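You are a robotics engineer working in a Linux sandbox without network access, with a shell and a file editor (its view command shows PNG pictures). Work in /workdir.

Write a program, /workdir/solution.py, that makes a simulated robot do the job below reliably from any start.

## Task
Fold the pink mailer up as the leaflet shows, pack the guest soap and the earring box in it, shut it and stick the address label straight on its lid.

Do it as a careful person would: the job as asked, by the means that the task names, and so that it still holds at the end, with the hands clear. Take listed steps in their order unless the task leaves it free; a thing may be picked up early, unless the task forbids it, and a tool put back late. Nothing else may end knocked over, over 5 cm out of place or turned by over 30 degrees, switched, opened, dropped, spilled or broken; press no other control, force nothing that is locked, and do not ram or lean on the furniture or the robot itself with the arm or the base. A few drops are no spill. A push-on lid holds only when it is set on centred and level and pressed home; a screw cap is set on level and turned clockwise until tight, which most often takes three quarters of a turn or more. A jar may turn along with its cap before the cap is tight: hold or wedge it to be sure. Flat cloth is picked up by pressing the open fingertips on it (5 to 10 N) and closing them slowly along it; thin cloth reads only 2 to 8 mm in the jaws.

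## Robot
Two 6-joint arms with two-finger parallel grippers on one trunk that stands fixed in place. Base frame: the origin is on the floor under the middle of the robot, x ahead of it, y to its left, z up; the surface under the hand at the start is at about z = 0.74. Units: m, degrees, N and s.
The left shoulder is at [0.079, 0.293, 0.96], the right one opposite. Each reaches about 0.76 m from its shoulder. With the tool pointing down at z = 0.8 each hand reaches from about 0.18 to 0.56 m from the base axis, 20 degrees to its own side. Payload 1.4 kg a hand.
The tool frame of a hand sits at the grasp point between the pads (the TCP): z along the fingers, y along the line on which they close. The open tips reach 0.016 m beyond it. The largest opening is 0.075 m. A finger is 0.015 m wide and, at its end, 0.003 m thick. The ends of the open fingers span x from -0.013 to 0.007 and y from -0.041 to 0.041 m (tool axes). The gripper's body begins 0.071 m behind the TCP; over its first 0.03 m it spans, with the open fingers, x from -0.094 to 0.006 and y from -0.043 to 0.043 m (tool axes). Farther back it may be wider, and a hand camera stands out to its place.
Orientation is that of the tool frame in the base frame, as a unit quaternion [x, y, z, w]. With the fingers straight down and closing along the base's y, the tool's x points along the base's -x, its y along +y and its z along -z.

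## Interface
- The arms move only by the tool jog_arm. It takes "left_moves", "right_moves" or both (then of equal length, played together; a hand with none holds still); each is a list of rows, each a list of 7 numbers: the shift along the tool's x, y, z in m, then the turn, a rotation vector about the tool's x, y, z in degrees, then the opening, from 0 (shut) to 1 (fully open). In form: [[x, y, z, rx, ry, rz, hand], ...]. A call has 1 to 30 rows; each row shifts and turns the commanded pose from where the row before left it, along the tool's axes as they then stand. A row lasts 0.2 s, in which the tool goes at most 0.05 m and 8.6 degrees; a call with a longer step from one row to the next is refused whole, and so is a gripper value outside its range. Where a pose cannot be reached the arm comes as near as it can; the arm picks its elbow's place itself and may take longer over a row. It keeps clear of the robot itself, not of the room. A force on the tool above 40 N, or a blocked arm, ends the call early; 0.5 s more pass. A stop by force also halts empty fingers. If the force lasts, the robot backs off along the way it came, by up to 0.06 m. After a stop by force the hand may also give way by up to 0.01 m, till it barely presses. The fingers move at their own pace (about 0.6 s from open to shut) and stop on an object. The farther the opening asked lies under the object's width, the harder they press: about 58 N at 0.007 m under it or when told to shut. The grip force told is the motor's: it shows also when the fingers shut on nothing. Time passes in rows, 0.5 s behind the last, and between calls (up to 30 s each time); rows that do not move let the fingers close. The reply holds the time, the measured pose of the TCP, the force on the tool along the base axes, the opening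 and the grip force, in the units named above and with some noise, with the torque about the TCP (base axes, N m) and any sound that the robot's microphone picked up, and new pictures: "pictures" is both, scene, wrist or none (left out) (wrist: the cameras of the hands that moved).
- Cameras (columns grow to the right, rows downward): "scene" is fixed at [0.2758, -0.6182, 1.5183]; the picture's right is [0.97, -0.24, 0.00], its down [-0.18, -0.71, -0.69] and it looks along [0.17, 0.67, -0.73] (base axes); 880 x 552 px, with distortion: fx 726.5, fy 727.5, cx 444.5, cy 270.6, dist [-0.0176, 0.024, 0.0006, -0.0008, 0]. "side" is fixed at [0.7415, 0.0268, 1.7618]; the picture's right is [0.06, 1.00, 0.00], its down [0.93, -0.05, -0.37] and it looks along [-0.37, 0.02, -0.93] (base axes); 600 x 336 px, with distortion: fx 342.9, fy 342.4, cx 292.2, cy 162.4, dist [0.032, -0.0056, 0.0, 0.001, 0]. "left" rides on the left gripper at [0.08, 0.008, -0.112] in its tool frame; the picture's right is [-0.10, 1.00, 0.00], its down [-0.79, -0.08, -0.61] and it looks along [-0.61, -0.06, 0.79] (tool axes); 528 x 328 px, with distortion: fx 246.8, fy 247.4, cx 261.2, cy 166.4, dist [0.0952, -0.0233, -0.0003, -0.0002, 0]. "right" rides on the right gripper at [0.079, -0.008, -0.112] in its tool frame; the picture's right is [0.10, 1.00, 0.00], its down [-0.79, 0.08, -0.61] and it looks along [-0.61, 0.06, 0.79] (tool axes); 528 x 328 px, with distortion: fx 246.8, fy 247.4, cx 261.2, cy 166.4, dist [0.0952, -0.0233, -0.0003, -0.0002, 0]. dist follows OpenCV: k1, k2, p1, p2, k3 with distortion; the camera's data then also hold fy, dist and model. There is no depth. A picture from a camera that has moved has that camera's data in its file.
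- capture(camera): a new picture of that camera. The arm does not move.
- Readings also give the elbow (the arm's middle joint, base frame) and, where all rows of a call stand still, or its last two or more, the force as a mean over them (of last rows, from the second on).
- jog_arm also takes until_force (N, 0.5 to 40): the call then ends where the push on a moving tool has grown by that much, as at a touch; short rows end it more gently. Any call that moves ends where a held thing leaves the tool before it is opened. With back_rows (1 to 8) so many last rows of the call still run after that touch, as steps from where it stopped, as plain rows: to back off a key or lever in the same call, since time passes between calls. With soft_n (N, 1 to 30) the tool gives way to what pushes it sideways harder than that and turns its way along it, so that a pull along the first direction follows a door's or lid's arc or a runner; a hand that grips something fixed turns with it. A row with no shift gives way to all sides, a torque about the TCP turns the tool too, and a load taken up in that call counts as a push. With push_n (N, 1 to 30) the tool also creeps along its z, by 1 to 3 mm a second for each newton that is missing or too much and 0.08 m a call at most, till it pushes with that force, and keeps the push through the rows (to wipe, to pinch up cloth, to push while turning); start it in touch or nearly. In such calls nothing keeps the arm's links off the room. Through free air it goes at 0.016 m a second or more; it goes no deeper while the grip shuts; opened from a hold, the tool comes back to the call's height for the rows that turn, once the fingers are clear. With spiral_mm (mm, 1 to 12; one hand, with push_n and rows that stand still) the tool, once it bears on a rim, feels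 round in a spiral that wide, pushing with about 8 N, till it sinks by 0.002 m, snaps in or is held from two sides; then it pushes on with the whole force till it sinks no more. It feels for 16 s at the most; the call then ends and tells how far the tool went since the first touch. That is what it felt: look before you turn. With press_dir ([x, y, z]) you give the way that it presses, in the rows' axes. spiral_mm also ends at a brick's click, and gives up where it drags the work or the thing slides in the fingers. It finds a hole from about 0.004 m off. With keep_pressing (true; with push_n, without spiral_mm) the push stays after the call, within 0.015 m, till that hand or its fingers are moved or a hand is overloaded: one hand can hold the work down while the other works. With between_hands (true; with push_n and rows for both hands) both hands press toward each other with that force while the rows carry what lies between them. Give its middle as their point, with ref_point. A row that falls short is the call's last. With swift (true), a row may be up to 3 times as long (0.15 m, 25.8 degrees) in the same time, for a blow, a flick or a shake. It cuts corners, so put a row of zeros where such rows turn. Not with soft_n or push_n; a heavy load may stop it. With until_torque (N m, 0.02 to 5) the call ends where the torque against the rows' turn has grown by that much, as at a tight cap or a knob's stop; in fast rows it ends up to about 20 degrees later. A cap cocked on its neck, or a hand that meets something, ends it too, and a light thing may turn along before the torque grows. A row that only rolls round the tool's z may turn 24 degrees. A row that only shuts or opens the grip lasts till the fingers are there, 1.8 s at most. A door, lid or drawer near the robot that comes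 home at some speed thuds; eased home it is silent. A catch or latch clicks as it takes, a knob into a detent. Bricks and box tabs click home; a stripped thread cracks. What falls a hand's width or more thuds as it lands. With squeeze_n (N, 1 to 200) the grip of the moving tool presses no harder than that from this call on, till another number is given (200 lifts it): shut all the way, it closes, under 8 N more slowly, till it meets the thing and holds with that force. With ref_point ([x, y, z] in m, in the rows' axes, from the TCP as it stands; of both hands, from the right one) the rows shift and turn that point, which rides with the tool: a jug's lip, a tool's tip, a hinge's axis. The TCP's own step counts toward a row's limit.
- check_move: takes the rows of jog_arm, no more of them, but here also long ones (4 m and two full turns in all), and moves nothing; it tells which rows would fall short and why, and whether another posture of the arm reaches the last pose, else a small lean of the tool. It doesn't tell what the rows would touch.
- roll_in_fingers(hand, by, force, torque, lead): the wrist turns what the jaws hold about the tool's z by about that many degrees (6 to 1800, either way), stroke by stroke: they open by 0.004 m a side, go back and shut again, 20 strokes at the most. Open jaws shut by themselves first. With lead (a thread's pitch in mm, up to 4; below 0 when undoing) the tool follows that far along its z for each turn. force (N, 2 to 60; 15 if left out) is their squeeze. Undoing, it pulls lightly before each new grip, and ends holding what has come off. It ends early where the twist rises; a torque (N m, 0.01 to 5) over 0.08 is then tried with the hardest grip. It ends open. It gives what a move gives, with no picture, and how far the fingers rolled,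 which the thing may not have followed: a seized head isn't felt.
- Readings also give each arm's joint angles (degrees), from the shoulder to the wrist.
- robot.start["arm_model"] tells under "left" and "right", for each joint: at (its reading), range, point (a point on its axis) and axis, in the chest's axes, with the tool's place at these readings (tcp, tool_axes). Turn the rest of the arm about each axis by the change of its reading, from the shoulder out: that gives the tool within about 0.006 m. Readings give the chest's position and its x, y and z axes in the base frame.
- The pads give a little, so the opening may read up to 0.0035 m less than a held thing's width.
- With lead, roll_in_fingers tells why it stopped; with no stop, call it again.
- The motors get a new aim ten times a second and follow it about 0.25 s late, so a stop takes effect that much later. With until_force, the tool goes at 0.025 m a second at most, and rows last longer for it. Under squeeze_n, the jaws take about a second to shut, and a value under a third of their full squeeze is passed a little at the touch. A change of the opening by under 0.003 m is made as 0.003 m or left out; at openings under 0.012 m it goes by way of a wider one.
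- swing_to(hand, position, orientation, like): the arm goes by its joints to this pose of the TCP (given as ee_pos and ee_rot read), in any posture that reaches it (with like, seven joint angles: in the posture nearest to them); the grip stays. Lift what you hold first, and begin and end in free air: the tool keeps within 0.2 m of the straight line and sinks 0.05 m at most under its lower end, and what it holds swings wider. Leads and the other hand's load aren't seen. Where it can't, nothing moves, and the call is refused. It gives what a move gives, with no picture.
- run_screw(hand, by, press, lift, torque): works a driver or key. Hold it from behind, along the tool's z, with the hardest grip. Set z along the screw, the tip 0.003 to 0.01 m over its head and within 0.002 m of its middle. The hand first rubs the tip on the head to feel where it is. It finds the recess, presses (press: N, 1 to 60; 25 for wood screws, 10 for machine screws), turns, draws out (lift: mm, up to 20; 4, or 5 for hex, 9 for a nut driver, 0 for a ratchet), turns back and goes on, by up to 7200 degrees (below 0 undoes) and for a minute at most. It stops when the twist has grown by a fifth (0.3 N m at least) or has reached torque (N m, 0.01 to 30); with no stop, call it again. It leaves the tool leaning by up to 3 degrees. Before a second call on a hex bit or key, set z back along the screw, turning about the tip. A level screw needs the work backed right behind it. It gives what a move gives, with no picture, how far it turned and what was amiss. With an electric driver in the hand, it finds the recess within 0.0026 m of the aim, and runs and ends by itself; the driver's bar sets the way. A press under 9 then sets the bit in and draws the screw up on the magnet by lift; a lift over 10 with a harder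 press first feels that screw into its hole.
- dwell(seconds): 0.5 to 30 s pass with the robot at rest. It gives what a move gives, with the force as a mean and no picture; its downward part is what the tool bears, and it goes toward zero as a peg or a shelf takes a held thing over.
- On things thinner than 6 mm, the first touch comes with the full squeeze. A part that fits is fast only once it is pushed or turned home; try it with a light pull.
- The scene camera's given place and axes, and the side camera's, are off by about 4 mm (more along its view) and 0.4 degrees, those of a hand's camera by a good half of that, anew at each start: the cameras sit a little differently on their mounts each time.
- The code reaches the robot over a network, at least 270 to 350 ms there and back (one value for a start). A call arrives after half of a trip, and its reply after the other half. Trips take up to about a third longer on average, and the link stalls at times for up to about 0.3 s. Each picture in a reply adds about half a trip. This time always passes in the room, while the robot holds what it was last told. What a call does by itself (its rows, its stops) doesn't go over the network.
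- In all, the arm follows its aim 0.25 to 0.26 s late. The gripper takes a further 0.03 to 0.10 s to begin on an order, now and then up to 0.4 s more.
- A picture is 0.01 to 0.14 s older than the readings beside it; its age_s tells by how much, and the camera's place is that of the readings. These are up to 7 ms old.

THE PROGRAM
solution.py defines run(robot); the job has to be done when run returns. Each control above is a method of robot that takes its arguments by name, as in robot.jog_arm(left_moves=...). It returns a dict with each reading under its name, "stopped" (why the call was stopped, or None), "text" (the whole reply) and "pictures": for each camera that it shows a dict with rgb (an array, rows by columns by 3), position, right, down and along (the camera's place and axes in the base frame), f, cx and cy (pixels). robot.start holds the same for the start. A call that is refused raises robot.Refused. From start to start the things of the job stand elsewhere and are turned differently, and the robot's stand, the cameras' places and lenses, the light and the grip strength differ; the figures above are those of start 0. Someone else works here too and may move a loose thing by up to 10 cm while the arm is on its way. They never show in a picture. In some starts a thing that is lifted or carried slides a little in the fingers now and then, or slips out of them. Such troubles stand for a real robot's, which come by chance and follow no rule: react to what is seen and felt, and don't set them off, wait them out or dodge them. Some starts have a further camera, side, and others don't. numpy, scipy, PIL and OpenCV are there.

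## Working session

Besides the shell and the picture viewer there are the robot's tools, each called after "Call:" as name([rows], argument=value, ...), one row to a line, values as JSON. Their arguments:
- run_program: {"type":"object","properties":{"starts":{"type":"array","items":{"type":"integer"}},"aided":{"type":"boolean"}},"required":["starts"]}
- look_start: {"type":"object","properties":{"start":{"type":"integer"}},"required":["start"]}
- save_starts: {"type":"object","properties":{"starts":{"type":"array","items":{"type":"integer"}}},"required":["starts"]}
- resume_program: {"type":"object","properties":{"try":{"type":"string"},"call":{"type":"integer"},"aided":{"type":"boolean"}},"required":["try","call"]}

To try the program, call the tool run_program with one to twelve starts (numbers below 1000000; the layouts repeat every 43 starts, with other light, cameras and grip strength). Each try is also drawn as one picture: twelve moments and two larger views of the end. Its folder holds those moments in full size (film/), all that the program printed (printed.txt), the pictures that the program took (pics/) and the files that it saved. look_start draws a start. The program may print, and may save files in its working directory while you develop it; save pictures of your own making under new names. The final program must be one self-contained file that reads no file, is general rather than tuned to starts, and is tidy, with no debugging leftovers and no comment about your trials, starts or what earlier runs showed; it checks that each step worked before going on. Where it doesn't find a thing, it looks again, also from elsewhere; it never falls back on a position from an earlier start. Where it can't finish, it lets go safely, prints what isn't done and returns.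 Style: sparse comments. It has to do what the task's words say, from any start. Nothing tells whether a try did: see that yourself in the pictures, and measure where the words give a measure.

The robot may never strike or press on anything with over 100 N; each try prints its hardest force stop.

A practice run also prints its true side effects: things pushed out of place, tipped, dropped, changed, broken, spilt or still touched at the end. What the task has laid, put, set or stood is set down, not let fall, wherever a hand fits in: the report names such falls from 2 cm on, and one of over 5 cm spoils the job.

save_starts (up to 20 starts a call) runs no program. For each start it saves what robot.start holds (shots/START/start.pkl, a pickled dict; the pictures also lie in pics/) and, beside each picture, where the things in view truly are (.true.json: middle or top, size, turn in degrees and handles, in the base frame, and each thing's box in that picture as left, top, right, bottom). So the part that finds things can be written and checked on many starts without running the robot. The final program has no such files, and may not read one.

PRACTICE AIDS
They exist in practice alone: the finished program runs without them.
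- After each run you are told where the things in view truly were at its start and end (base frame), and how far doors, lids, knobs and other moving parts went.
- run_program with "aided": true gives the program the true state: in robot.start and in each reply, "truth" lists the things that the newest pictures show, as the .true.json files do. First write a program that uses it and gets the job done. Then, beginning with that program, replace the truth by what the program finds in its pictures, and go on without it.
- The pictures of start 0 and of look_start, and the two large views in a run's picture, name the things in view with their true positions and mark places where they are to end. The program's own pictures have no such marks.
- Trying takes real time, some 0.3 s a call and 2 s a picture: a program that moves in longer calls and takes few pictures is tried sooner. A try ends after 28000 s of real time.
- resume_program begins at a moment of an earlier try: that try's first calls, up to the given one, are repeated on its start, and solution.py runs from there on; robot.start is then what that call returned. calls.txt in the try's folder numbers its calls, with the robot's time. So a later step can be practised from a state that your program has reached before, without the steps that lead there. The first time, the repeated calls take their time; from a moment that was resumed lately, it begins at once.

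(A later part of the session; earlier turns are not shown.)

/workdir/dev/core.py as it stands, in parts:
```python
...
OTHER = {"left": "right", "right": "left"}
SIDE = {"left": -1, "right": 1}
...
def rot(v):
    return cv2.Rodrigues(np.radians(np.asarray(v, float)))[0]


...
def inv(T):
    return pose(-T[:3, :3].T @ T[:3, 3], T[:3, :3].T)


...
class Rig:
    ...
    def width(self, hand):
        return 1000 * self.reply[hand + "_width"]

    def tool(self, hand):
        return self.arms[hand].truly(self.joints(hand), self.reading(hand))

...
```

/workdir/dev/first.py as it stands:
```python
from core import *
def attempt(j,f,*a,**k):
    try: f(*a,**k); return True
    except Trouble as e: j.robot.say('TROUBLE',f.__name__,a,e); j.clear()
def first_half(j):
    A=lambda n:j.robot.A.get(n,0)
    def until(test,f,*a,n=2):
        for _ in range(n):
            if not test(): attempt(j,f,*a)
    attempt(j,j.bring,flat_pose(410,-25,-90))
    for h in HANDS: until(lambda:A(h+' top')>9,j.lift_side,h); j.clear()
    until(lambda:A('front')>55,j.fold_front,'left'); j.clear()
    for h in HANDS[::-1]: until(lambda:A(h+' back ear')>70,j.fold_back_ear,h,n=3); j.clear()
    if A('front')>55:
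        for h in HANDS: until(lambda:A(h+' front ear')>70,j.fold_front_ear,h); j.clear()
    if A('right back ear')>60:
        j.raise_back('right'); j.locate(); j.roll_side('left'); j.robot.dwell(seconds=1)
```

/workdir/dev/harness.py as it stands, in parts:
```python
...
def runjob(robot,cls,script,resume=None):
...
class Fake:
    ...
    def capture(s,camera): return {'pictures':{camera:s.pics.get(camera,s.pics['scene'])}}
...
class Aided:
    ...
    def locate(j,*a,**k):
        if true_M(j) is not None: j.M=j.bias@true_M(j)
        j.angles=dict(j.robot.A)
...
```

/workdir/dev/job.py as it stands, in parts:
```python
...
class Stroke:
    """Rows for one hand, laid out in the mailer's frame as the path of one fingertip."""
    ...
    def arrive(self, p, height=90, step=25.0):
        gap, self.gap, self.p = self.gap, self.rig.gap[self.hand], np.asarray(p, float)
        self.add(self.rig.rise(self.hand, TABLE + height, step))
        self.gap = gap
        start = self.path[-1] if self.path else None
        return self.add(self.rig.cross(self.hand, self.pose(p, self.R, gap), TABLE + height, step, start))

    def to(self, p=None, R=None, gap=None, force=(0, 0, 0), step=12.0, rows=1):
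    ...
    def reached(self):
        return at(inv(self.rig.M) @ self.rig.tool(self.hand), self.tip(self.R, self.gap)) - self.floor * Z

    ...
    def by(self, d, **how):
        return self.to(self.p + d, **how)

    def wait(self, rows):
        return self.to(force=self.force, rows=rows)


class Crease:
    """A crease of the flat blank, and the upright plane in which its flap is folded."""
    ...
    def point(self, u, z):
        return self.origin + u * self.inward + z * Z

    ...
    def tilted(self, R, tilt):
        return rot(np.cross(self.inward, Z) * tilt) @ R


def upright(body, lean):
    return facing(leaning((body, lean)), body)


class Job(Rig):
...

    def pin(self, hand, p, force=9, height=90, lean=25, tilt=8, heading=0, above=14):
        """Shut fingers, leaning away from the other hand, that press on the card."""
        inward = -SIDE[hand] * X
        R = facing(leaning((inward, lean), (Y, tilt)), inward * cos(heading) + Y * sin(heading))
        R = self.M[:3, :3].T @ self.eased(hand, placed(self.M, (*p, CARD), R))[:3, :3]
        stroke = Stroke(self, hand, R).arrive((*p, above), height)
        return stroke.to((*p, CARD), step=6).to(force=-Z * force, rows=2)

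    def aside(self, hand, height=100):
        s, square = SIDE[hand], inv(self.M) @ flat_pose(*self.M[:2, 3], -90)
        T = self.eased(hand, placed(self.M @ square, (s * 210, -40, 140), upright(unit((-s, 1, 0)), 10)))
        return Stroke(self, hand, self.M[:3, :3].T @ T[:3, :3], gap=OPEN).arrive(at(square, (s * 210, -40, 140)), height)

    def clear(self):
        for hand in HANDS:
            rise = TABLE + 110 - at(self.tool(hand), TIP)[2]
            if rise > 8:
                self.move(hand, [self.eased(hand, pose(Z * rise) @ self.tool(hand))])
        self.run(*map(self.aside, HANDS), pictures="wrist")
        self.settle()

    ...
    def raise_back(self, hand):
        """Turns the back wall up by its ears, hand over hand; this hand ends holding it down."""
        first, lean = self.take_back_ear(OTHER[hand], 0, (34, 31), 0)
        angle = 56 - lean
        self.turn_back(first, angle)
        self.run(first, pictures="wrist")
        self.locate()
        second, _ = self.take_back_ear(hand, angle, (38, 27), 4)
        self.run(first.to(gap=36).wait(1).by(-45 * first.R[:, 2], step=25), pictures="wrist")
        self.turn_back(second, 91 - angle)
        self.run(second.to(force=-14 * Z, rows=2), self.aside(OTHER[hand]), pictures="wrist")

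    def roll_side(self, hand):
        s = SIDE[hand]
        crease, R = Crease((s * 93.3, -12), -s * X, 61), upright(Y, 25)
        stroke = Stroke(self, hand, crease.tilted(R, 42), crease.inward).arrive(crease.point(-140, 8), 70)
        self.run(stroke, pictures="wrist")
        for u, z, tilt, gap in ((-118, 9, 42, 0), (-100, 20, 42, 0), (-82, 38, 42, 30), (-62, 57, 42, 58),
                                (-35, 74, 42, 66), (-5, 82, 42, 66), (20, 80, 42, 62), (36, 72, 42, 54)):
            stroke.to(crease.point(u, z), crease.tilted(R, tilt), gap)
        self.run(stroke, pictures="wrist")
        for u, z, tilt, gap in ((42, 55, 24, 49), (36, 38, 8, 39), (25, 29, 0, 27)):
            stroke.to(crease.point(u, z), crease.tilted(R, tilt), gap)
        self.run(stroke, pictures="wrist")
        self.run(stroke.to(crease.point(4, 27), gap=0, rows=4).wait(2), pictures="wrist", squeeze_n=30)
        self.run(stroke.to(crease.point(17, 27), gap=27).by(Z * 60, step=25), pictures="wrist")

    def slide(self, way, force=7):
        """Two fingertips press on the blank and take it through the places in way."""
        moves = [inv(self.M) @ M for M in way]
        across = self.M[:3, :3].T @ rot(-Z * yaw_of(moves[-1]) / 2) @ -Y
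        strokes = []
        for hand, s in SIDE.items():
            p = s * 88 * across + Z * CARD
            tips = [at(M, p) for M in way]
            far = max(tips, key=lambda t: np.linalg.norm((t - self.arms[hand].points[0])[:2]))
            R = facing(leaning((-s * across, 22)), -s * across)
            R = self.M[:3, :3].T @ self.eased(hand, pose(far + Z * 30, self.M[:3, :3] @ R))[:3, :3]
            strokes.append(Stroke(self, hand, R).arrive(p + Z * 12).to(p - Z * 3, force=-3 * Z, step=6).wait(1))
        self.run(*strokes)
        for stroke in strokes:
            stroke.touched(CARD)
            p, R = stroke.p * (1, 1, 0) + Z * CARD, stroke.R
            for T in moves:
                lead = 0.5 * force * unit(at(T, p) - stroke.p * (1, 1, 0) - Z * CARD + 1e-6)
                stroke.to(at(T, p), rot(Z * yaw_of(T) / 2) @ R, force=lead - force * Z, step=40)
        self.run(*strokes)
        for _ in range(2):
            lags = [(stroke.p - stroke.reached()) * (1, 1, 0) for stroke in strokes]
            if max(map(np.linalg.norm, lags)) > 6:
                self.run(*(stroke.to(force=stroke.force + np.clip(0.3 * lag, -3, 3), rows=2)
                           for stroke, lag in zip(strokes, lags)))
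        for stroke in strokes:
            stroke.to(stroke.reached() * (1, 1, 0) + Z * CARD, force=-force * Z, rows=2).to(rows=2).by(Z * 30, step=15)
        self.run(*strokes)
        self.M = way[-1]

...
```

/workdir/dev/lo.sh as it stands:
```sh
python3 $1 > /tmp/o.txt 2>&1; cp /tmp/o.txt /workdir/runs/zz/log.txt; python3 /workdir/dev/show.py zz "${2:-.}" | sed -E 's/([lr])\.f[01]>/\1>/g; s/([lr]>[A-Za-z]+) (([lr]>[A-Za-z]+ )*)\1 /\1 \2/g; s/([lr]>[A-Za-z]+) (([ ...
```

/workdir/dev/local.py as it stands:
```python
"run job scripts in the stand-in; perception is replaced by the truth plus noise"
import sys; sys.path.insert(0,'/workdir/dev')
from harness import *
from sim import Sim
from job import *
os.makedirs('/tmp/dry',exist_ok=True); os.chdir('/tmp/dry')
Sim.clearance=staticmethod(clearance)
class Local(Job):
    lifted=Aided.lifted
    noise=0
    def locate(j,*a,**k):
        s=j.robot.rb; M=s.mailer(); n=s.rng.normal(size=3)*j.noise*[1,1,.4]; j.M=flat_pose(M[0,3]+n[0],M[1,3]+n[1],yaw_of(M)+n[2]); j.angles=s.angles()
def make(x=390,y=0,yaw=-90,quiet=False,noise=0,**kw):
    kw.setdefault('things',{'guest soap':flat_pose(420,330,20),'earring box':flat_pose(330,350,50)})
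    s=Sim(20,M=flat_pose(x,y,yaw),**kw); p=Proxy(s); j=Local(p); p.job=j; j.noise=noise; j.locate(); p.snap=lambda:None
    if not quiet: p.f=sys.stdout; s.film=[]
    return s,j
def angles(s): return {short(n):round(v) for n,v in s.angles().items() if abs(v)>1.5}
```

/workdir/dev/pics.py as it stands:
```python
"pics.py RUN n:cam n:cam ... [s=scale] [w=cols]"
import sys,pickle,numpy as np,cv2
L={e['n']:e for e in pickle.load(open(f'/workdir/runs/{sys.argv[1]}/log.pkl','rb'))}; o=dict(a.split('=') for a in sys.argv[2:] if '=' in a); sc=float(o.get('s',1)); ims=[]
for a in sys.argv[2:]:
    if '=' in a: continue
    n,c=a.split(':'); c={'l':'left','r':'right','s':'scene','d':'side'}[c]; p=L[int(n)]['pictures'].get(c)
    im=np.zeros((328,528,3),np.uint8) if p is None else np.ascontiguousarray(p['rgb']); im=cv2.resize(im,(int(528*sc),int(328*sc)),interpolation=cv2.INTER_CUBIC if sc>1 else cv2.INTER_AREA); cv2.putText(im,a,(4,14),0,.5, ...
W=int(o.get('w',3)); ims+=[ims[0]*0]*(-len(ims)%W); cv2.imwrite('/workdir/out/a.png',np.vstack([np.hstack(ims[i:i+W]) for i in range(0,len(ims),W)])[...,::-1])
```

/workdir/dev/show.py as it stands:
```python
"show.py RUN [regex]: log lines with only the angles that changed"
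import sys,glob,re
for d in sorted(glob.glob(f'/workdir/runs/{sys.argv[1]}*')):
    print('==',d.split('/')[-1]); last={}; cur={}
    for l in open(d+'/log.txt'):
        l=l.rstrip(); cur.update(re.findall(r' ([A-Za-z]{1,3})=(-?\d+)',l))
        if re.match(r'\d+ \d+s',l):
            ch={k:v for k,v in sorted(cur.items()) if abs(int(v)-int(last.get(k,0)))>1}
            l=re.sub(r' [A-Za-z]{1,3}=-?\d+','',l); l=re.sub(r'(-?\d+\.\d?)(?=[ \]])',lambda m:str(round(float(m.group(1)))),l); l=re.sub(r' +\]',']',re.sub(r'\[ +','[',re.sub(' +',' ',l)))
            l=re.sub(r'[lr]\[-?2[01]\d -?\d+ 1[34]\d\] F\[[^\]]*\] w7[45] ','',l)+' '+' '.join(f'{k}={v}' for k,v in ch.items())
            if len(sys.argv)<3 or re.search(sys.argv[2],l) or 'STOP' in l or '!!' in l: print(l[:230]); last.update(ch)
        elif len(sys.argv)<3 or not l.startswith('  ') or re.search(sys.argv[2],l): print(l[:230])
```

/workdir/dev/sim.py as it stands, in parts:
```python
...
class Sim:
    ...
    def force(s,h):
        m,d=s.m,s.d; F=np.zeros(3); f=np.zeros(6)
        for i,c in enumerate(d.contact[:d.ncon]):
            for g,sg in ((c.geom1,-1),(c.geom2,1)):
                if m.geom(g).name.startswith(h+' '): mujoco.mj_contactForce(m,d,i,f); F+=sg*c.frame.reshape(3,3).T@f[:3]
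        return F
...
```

```bash
cd /workdir
python3 - <<'E'
p='/workdir/dev/job.py'; s=open(p).read()
old=s[s.index("    def roll_side(self"):s.index("    def slide(self")]
new='''    def roll_side(self, hand):
        """Scoops a side flap up, turns its inner wall over the ears and pinches its tab into the slot."""
        s = SIDE[hand]
        crease, R = Crease((s * 93.3, -2), -s * X, 61), upright(Y, 33)
        stroke = Stroke(self, hand, crease.tilted(R, 42), crease.inward).arrive(crease.point(-140, 8), 70)
        self.run(stroke, pictures="wrist")
        for u, z, tilt, gap in ((-118, 9, 42, 0), (-100, 20, 42, 0), (-82, 38, 42, 30), (-62, 57, 42, 58),
                                (-35, 74, 42, 66), (-5, 82, 42, 70), (22, 80, 42, 70), (42, 72, 40, 66)):
            stroke.to(crease.point(u, z), crease.tilted(R, tilt), gap)
        self.run(stroke, pictures="wrist")
        for u, z, tilt, gap in ((52, 55, 24, 61), (49, 36, 10, 54), (40, 22, 2, 44), (31, 14, 0, 35)):
            stroke.to(crease.point(u, z), crease.tilted(R, tilt), gap)
        self.run(stroke, pictures="wrist", squeeze_n=200)
        self.run(stroke.to(crease.point(4, 14), gap=0, rows=4).wait(2), pictures="wrist")
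        return stroke

    def let_go(self, stroke, gap=30):
        self.run(stroke.to(gap=gap / 2).wait(1), pictures="wrist")
        self.run(stroke.to(gap=gap).by(-70 * stroke.R[:, 2], step=25), pictures="wrist")

'''
s=s.replace(old,new)
s=s.replace('''        self.run(second.to(force=-14 * Z, rows=2), self.aside(OTHER[hand]), pictures="wrist")
''','''        self.run(second.to(force=-14 * Z, rows=2), self.aside(OTHER[hand]), pictures="wrist")
        return second
''')
s=s.replace('''    def pin(self''','''    def here(self, hand):
        """A stroke that begins where the hand is."""
        T = inv(self.M) @ self.tool(hand)
        stroke = Stroke(self, hand, T[:3, :3], gap=self.gap[hand])
        stroke.p = stroke.reached()
        return stroke

    def pin(self''',1)
open(p,'w').write(s)
E
cat > solution.py <<'E'
import sys; sys.path.insert(0,'/workdir/dev')
from harness import *
from job import *
from first import *
RES=('025_start18',103)
class J(Aided,Job): pass
def script(j):
    j.locate()
    st=j.roll_side('left')
    if j.width('left')>11:
        j.run(st.to(R=rot(Y*-10)@st.R,rows=3).wait(1),pictures='wrist')
        j.run(st.to(R=rot(Y*10)@st.R,rows=3).wait(1),pictures='wrist')
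    j.run(st.to(gap=14).wait(1),pictures='wrist')
    j.run(st.to(gap=30).wait(1),pictures='wrist')
    j.run(st.to(gap=0).wait(2).to(force=-10*Z,rows=2),pictures='wrist')
    j.let_go(j.here('right'),20)
    j.run(j.aside('right'),pictures='both'); j.locate()
    st=j.roll_side('right')
    j.let_go(st); j.let_go(j.here('left'))
    j.clear(); j.robot.capture(camera='scene')
def run(robot): runjob(robot,J,script,RES)
E
cat dev/dry.py; cat > /tmp/a.py <<'E'
import sys; sys.path.insert(0,'/workdir/dev')
from local import *
s,j=make(410,-25,-90,impratio=100,angles={'front':88,'back':89,'left back ear':92,'right back ear':92,'left front ear':92,'right front ear':92,'left top':14,'right top':14,'left inner':8,'right inner':8})
j.clear(); j.locate()
j.run(j.pin('right',(50,-10),20,lean=25,tilt=14)); st=j.roll_side('left')
j.run(st.to(force=-10*Z,rows=2)); j.run(j.aside('right')); j.locate(); st=j.roll_side('right');j.let_go(st); j.let_go(j.here('left'))
E
time sh dev/lo.sh /tmp/a.py | cut -c1-200
```

```text
import sys,os; sys.path.insert(0,'/workdir/dev'); sys.path.insert(0,'/workdir')
os.makedirs('/tmp/dry',exist_ok=True); os.chdir('/tmp/dry')
import solution, harness
f=harness.Fake(int(sys.argv[1]) if len(sys.argv)>1 else 20,getattr(solution,'RES',None)); solution.run(f); print('calls',f.n,'sim time',round(f.r['clock']))
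== zz
1 2s clear:179 M(-0,0,-0) B=89 F=88 LBE=92 LFE=92 LI=8 LT=14 RBE=92 RFE=92 RI=8 RT=14
2 6s r[48 -12 5] F[0 0 20] w-2 M(0,-0,0)  r>base 
3 10s roll_side:336 l[-237 1 9] F[0 0 0] w-2 M(-0,-0,0)  r>base 
4 15s roll_side:340 l[-78 4 56] F[-1 -2 1] w66 M(1,1,-1)  l>LI r>base LI=26 LT=53 LW=90
5 19s roll_side:343 l[-78 6 20] F[0 0 1] w35 M(1,1,-1)  l>LW l>LI r>base LFE=90 LI=53 LT=99
6 21s roll_side:344 l[-90 5 18] F[0 2 2] w8 M(1,1,-0) !! sound: click  l>LW l>LI r>base LBE=90 LI=90 LT=90
7 22s l[-90 5 18] F[1 4 4] w8 M(1,1,-0)  l>LW l>LI r>base 
8 26s M(1,0,-1)  l>LW l>LI r>RFE r>base r>front 
9 29s roll_side:336 r[236 2 9] F[0 0 0] w-2 M(-0,-0,0)  l>LW l>LI 
10 35s roll_side:340 r[79 4 55] F[1 0 1] w66 M(-3,0,1)  l>LW l>LI r>RI RI=26 RT=54 RW=90
11 38s roll_side:343 r[76 6 20] F[0 1 -1] w35 M(-3,0,1)  l>LW l>LI r>RI r>RW RFE=90 RI=69 RT=84 RW=88
12 40s roll_side:344 r[87 4 17] F[2 1 -2] w8 M(-3,-0,1) !! sound: click  l>LW l>LI r>RI r>RW RBE=90 RI=90 RT=90 RW=90
13 42s let_go:348 r[91 3 17] F[-3 0 -1] w15 M(-1,-1,0)  l>LW l>LI r>RI r>RW 
14 43s let_go:349 r[102 -34 76] F[0 0 0] w30 M(-1,-2,0)  l>LW l>LI r>RI 
15 45s let_go:348 l[-91 1 17] F[0 0 0] w15 M(-2,-1,1)  l>LW l>LI 
16 47s let_go:349 l[-88 -36 75] F[0 0 0] w30 M(-4,1,2) 
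real	0m10.594s
user	0m10.600s
sys	0m0.095s
```

```bash
cd /workdir && python3 dev/dry.py 18 2>&1 | tail -8
```

```text
calls 124 sim time 53
```

Call:
resume_program(try="025_start18", call=103, aided=true)

```text
start 18: the program ran to its end; ended at 358 s after 22 calls; force stops 0; side effects: none; picture: runs/026_start18/film.png
truly, at the start (base frame, m): pink mailer middle [0.361, -0.016, 0.741], turned -96.0 degrees; guest soap middle [0.591, 0.206, 0.749], turned 6.0 degrees; pink mailer inside top [0.365, -0.017, 0.743], turned -96.0 degrees; earring box middle [0.331, 0.255, 0.749], turned -107.0 degrees; address label middle [0.414, -0.447, 0.815], turned -123.0 degrees; pink mailer right outer wall middle [0.348, -0.14, 0.741], turned to -0.0 degrees (shut 90.0, open 0.0); pink mailer left front ear middle [0.293, 0.104, 0.741], turned to -0.0 degrees (shut 90.0, open 0.0); pink mailer right front ear middle [0.269, -0.12, 0.741], turned to -0.0 degrees (shut 90.0, open 0.0); pink mailer right wall top middle [0.344, -0.173, 0.741], turned to -0.0 degrees (shut 90.0, open 0.0); pink mailer left outer wall middle [0.374, 0.107, 0.741], turned to -0.0 degrees (shut 90.0, open 0.0); pink mailer right inner wall middle [0.341, -0.206, 0.741], turned to -0.0 degrees (shut 90.0, open 0.0); pink mailer left wall top middle [0.378, 0.141, 0.741], turned to -0.0 degrees (shut 90.0, open 0.0); pink mailer front wall middle [0.28, -0.008, 0.741], turned to 0.0 degrees (shut 90.0, open 0.0); pink mailer left inner wall middle [0.381, 0.174, 0.741], turned to -0.0 degrees (shut 90.0, open 0.0); pink mailer right back ear middle [0.429, -0.137, 0.741], turned to 0.0 degrees (shut 90.0, open 0.0); pink mailer left back ear middle [0.453, 0.087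, 0.741], turned to 0.0 degrees (shut 90.0, open 0.0)
truly, at the end (base frame, m): pink mailer middle [0.384, 0.004, 0.779], turned -99.0 degrees; guest soap middle [0.591, 0.206, 0.749], turned 6.0 degrees; pink mailer inside top [0.388, 0.003, 0.778], turned -99.0 degrees; earring box middle [0.331, 0.255, 0.749], turned -107.0 degrees; address label middle [0.414, -0.447, 0.815], turned -123.0 degrees; pink mailer left front ear middle [0.4, 0.093, 0.825], turned to 89.5 degrees (shut 90.0, open 0.0); pink mailer left wall top middle [0.442, 0.127, 0.814], turned to 44.1 degrees (shut 90.0, open 0.0); pink mailer left outer wall middle [0.419, 0.112, 0.796], turned to 51.5 degrees (shut 90.0, open 0.0); pink mailer right wall top middle [0.4, -0.133, 0.813], turned to 42.2 degrees (shut 90.0, open 0.0); pink mailer left inner wall middle [0.448, 0.098, 0.823], turned to 63.5 degrees (shut 90.0, open 0.0); pink mailer right inner wall middle [0.416, -0.108, 0.823], turned to 65.2 degrees (shut 90.0, open 0.0); pink mailer right outer wall middle [0.384, -0.111, 0.795], turned to 49.2 degrees (shut 90.0, open 0.0); pink mailer right front ear middle [0.372, -0.085, 0.825], turned to 89.4 degrees (shut 90.0, open 0.0); pink mailer front wall middle [0.37, 0.006, 0.84], turned to 83.5 degrees (shut 90.0, open 0.0); pink mailer left back ear middle [0.462, 0.087, 0.764], turned to 80.2 degrees (shut 90.0, open 0.0); pink mailer right back ear middle [0.434, -0.096, 0.764], turned to 86.7 degrees (shut 90.0, open 0.0)
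truly, parts that move: pink mailer right outer wall turns from 90 (shut) to 0 (open) degrees: -0 at the start, -0 to 92.1 on the way, 49.2 at the end; pink mailer left front ear turns from 90 (shut) to 0 (open) degrees: -0 at the start, -78.9 to 172 on the way, 89.5 at the end; pink mailer right front ear turns from 90 (shut) to 0 (open) degrees: -0 at the start, -78.9 to 172 on the way, 89.4 at the end; pink mailer right wall top turns from 90 (shut) to 0 (open) degrees: -0 at the start, -0 to 78.1 on the way, 42.2 at the end; pink mailer left outer wall turns from 90 (shut) to 0 (open) degrees: -0 at the start, -0 to 90.1 on the way, 51.5 at the end; pink mailer right inner wall turns from 90 (shut) to 0 (open) degrees: -0 at the start, -0 to 111.4 on the way, 65.2 at the end; pink mailer left wall top turns from 90 (shut) to 0 (open) degrees: -0 at the start, -0 to 90.4 on the way, 44.1 at the end; pink mailer front wall turns from 90 (shut) to 0 (open) degrees: 0 at the start, 0 to 161.7 on the way, 83.5 at the end
```

```bash
cd /workdir; python3 dev/show.py 026 | cut -c1-190;  python3 dev/pics.py 026_start18 106:l 107:l 108:l 109:l 110:l 114:s 117:r 118:r 119:r s=1
```

```text
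== 026_start18
104 294s roll_side:336 l[-238 2 8] F[0 -1 3] w0 M(-12,-0,2) B=89 F=83 LI=6 LT=15 RBE=90 RFE=96 RI=13 RT=9
105 300s roll_side:340 l[-78 4 56] F[-2 -2 5] w66 M(-12,-0,2) LBE=91 LFE=94 LI=19 LT=61 LW=90
106 304s roll_side:343 l[-75 6 20] F[0 -1 3] w35 M(-10,-0,3) LFE=90 LI=62 LT=90
107 307s roll_side:344 l[-88 8 20] F[3 -1 1] w8 M(-9,-0,3) LI=110 LT=70 RBE=92
108 309s script:13 l[-89 7 18] F[4 2 -1] w15 M(-9,-0,3) LI=107
109 310s script:14 l[-97 5 16] F[5 4 -4] w30 M(-9,-0,3) 
110 314s script:15 l[-89 4 17] F[-2 -3 11] w8 M(-11,1,2) LI=111
111 316s let_go:348 r[90 21 43] F[-1 1 -1] w10 M(-11,1,2) B=86
112 318s let_go:349 r[85 -28 91] F[-3 2 -2] w20 M(-11,1,2) B=84
113 321s script:17 M(-11,1,2) 
114 325s roll_side:336 r[236 0 8] F[1 -1 2] w0 M(-12,-0,2) B=81
115 331s roll_side:340 r[76 1 55] F[3 -2 5] w67 M(-12,1,3) RBE=103 RFE=110 RI=32 RT=49 RW=92
116 335s roll_side:343 r[77 6 20] F[1 -1 3] w35 M(-12,1,3) RBE=89 RFE=90 RI=75 RT=78 RW=88
117 343s roll_side:344 r[88 6 19] F[-1 1 0] w9 M(-13,1,3) RI=111 RT=69 RW=90
118 345s let_go:348 r[91 6 18] F[-5 3 -2] w15 M(-13,1,3) 
119 347s let_go:349 r[99 -33 76] F[-3 4 -1] w30 M(-13,1,2) RBE=87 RI=68 RT=44 RW=53
120 349s let_go:348 l[-92 4 17] F[0 -2 1] w13 M(-15,-1,2) LI=107 RW=51
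121 351s let_go:349 l[-90 -34 74] F[1 3 -2] w30 M(-31,-23,11,t16) LBE=89 LI=90 LT=64
122 353s clear:178 l[-90 -34 107] F[1 1 -4] w28 M(-37,-36,4,t25) LI=92 LT=62
123 355s clear:178 r[99 -36 108] F[1 0 -2] w30 M(-38,-37,3,t24) LT=58 LW=88 RI=65 RT=42
124 357s clear:179 M(-45,-17,-4,t48) LBE=80 LI=64 LT=44 LW=52 RW=49
125 357s script:20 M(-45,-17,-4,t48) 
wall 313
```

View /workdir/out/a.png

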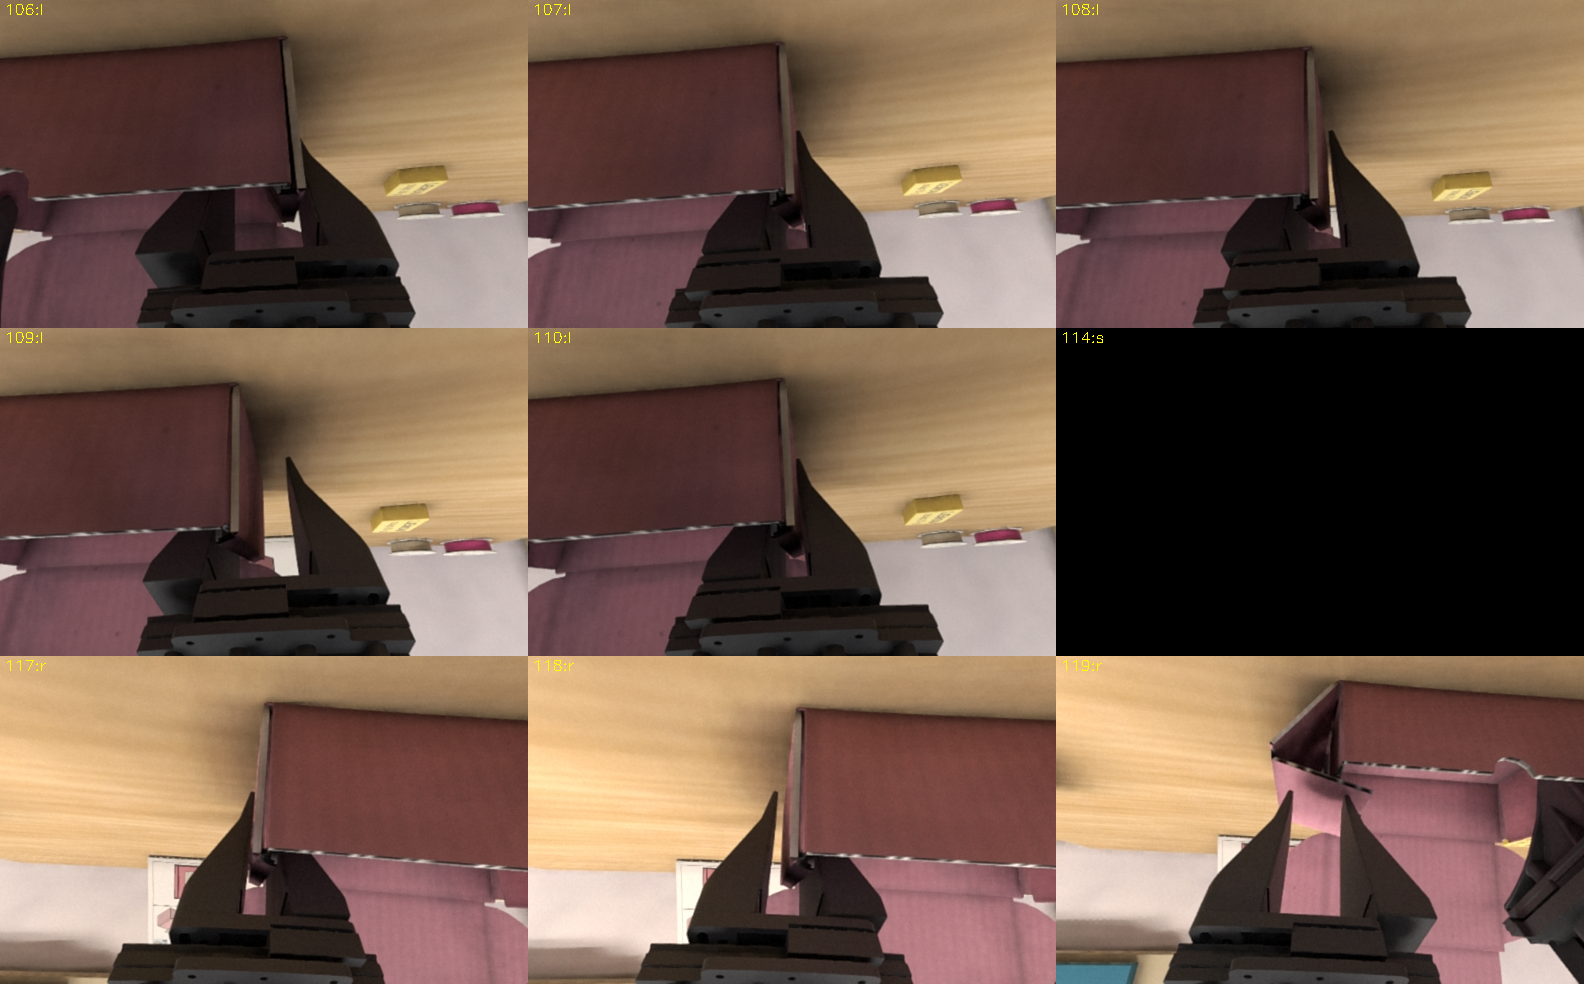

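```bash
cd /workdir; ls; ls dev; wc -l dev/*.py solution.py
```

```text
dev
out
pics
runs
shots
solution.py
start0
__pycache__
common.py
core.py
dry.py
exp.py
first.py
fric.py
geom.py
harness.py
job.py
job_old.py
kfit.py
kin.py
lib.py
lo.sh
local.py
outl.py
pics.py
replay.py
sheet.py
show.py
sim.py
stiff.py
summ.py
t_fing.py
t_fing2.py
wfit.py
    24 dev/common.py
   599 dev/core.py
     4 dev/dry.py
    96 dev/exp.py
    17 dev/first.py
    29 dev/fric.py
    26 dev/geom.py
   124 dev/harness.py
   392 dev/job.py
   155 dev/job_old.py
    24 dev/kfit.py
    24 dev/kin.py
    74 dev/lib.py
    18 dev/local.py
    59 dev/outl.py
     8 dev/pics.py
    16 dev/replay.py
    20 dev/sheet.py
    12 dev/show.py
   142 dev/sim.py
    22 dev/stiff.py
    15 dev/summ.py
    26 dev/t_fing.py
    15 dev/t_fing2.py
    35 dev/wfit.py
    21 solution.py
  1997 total
```

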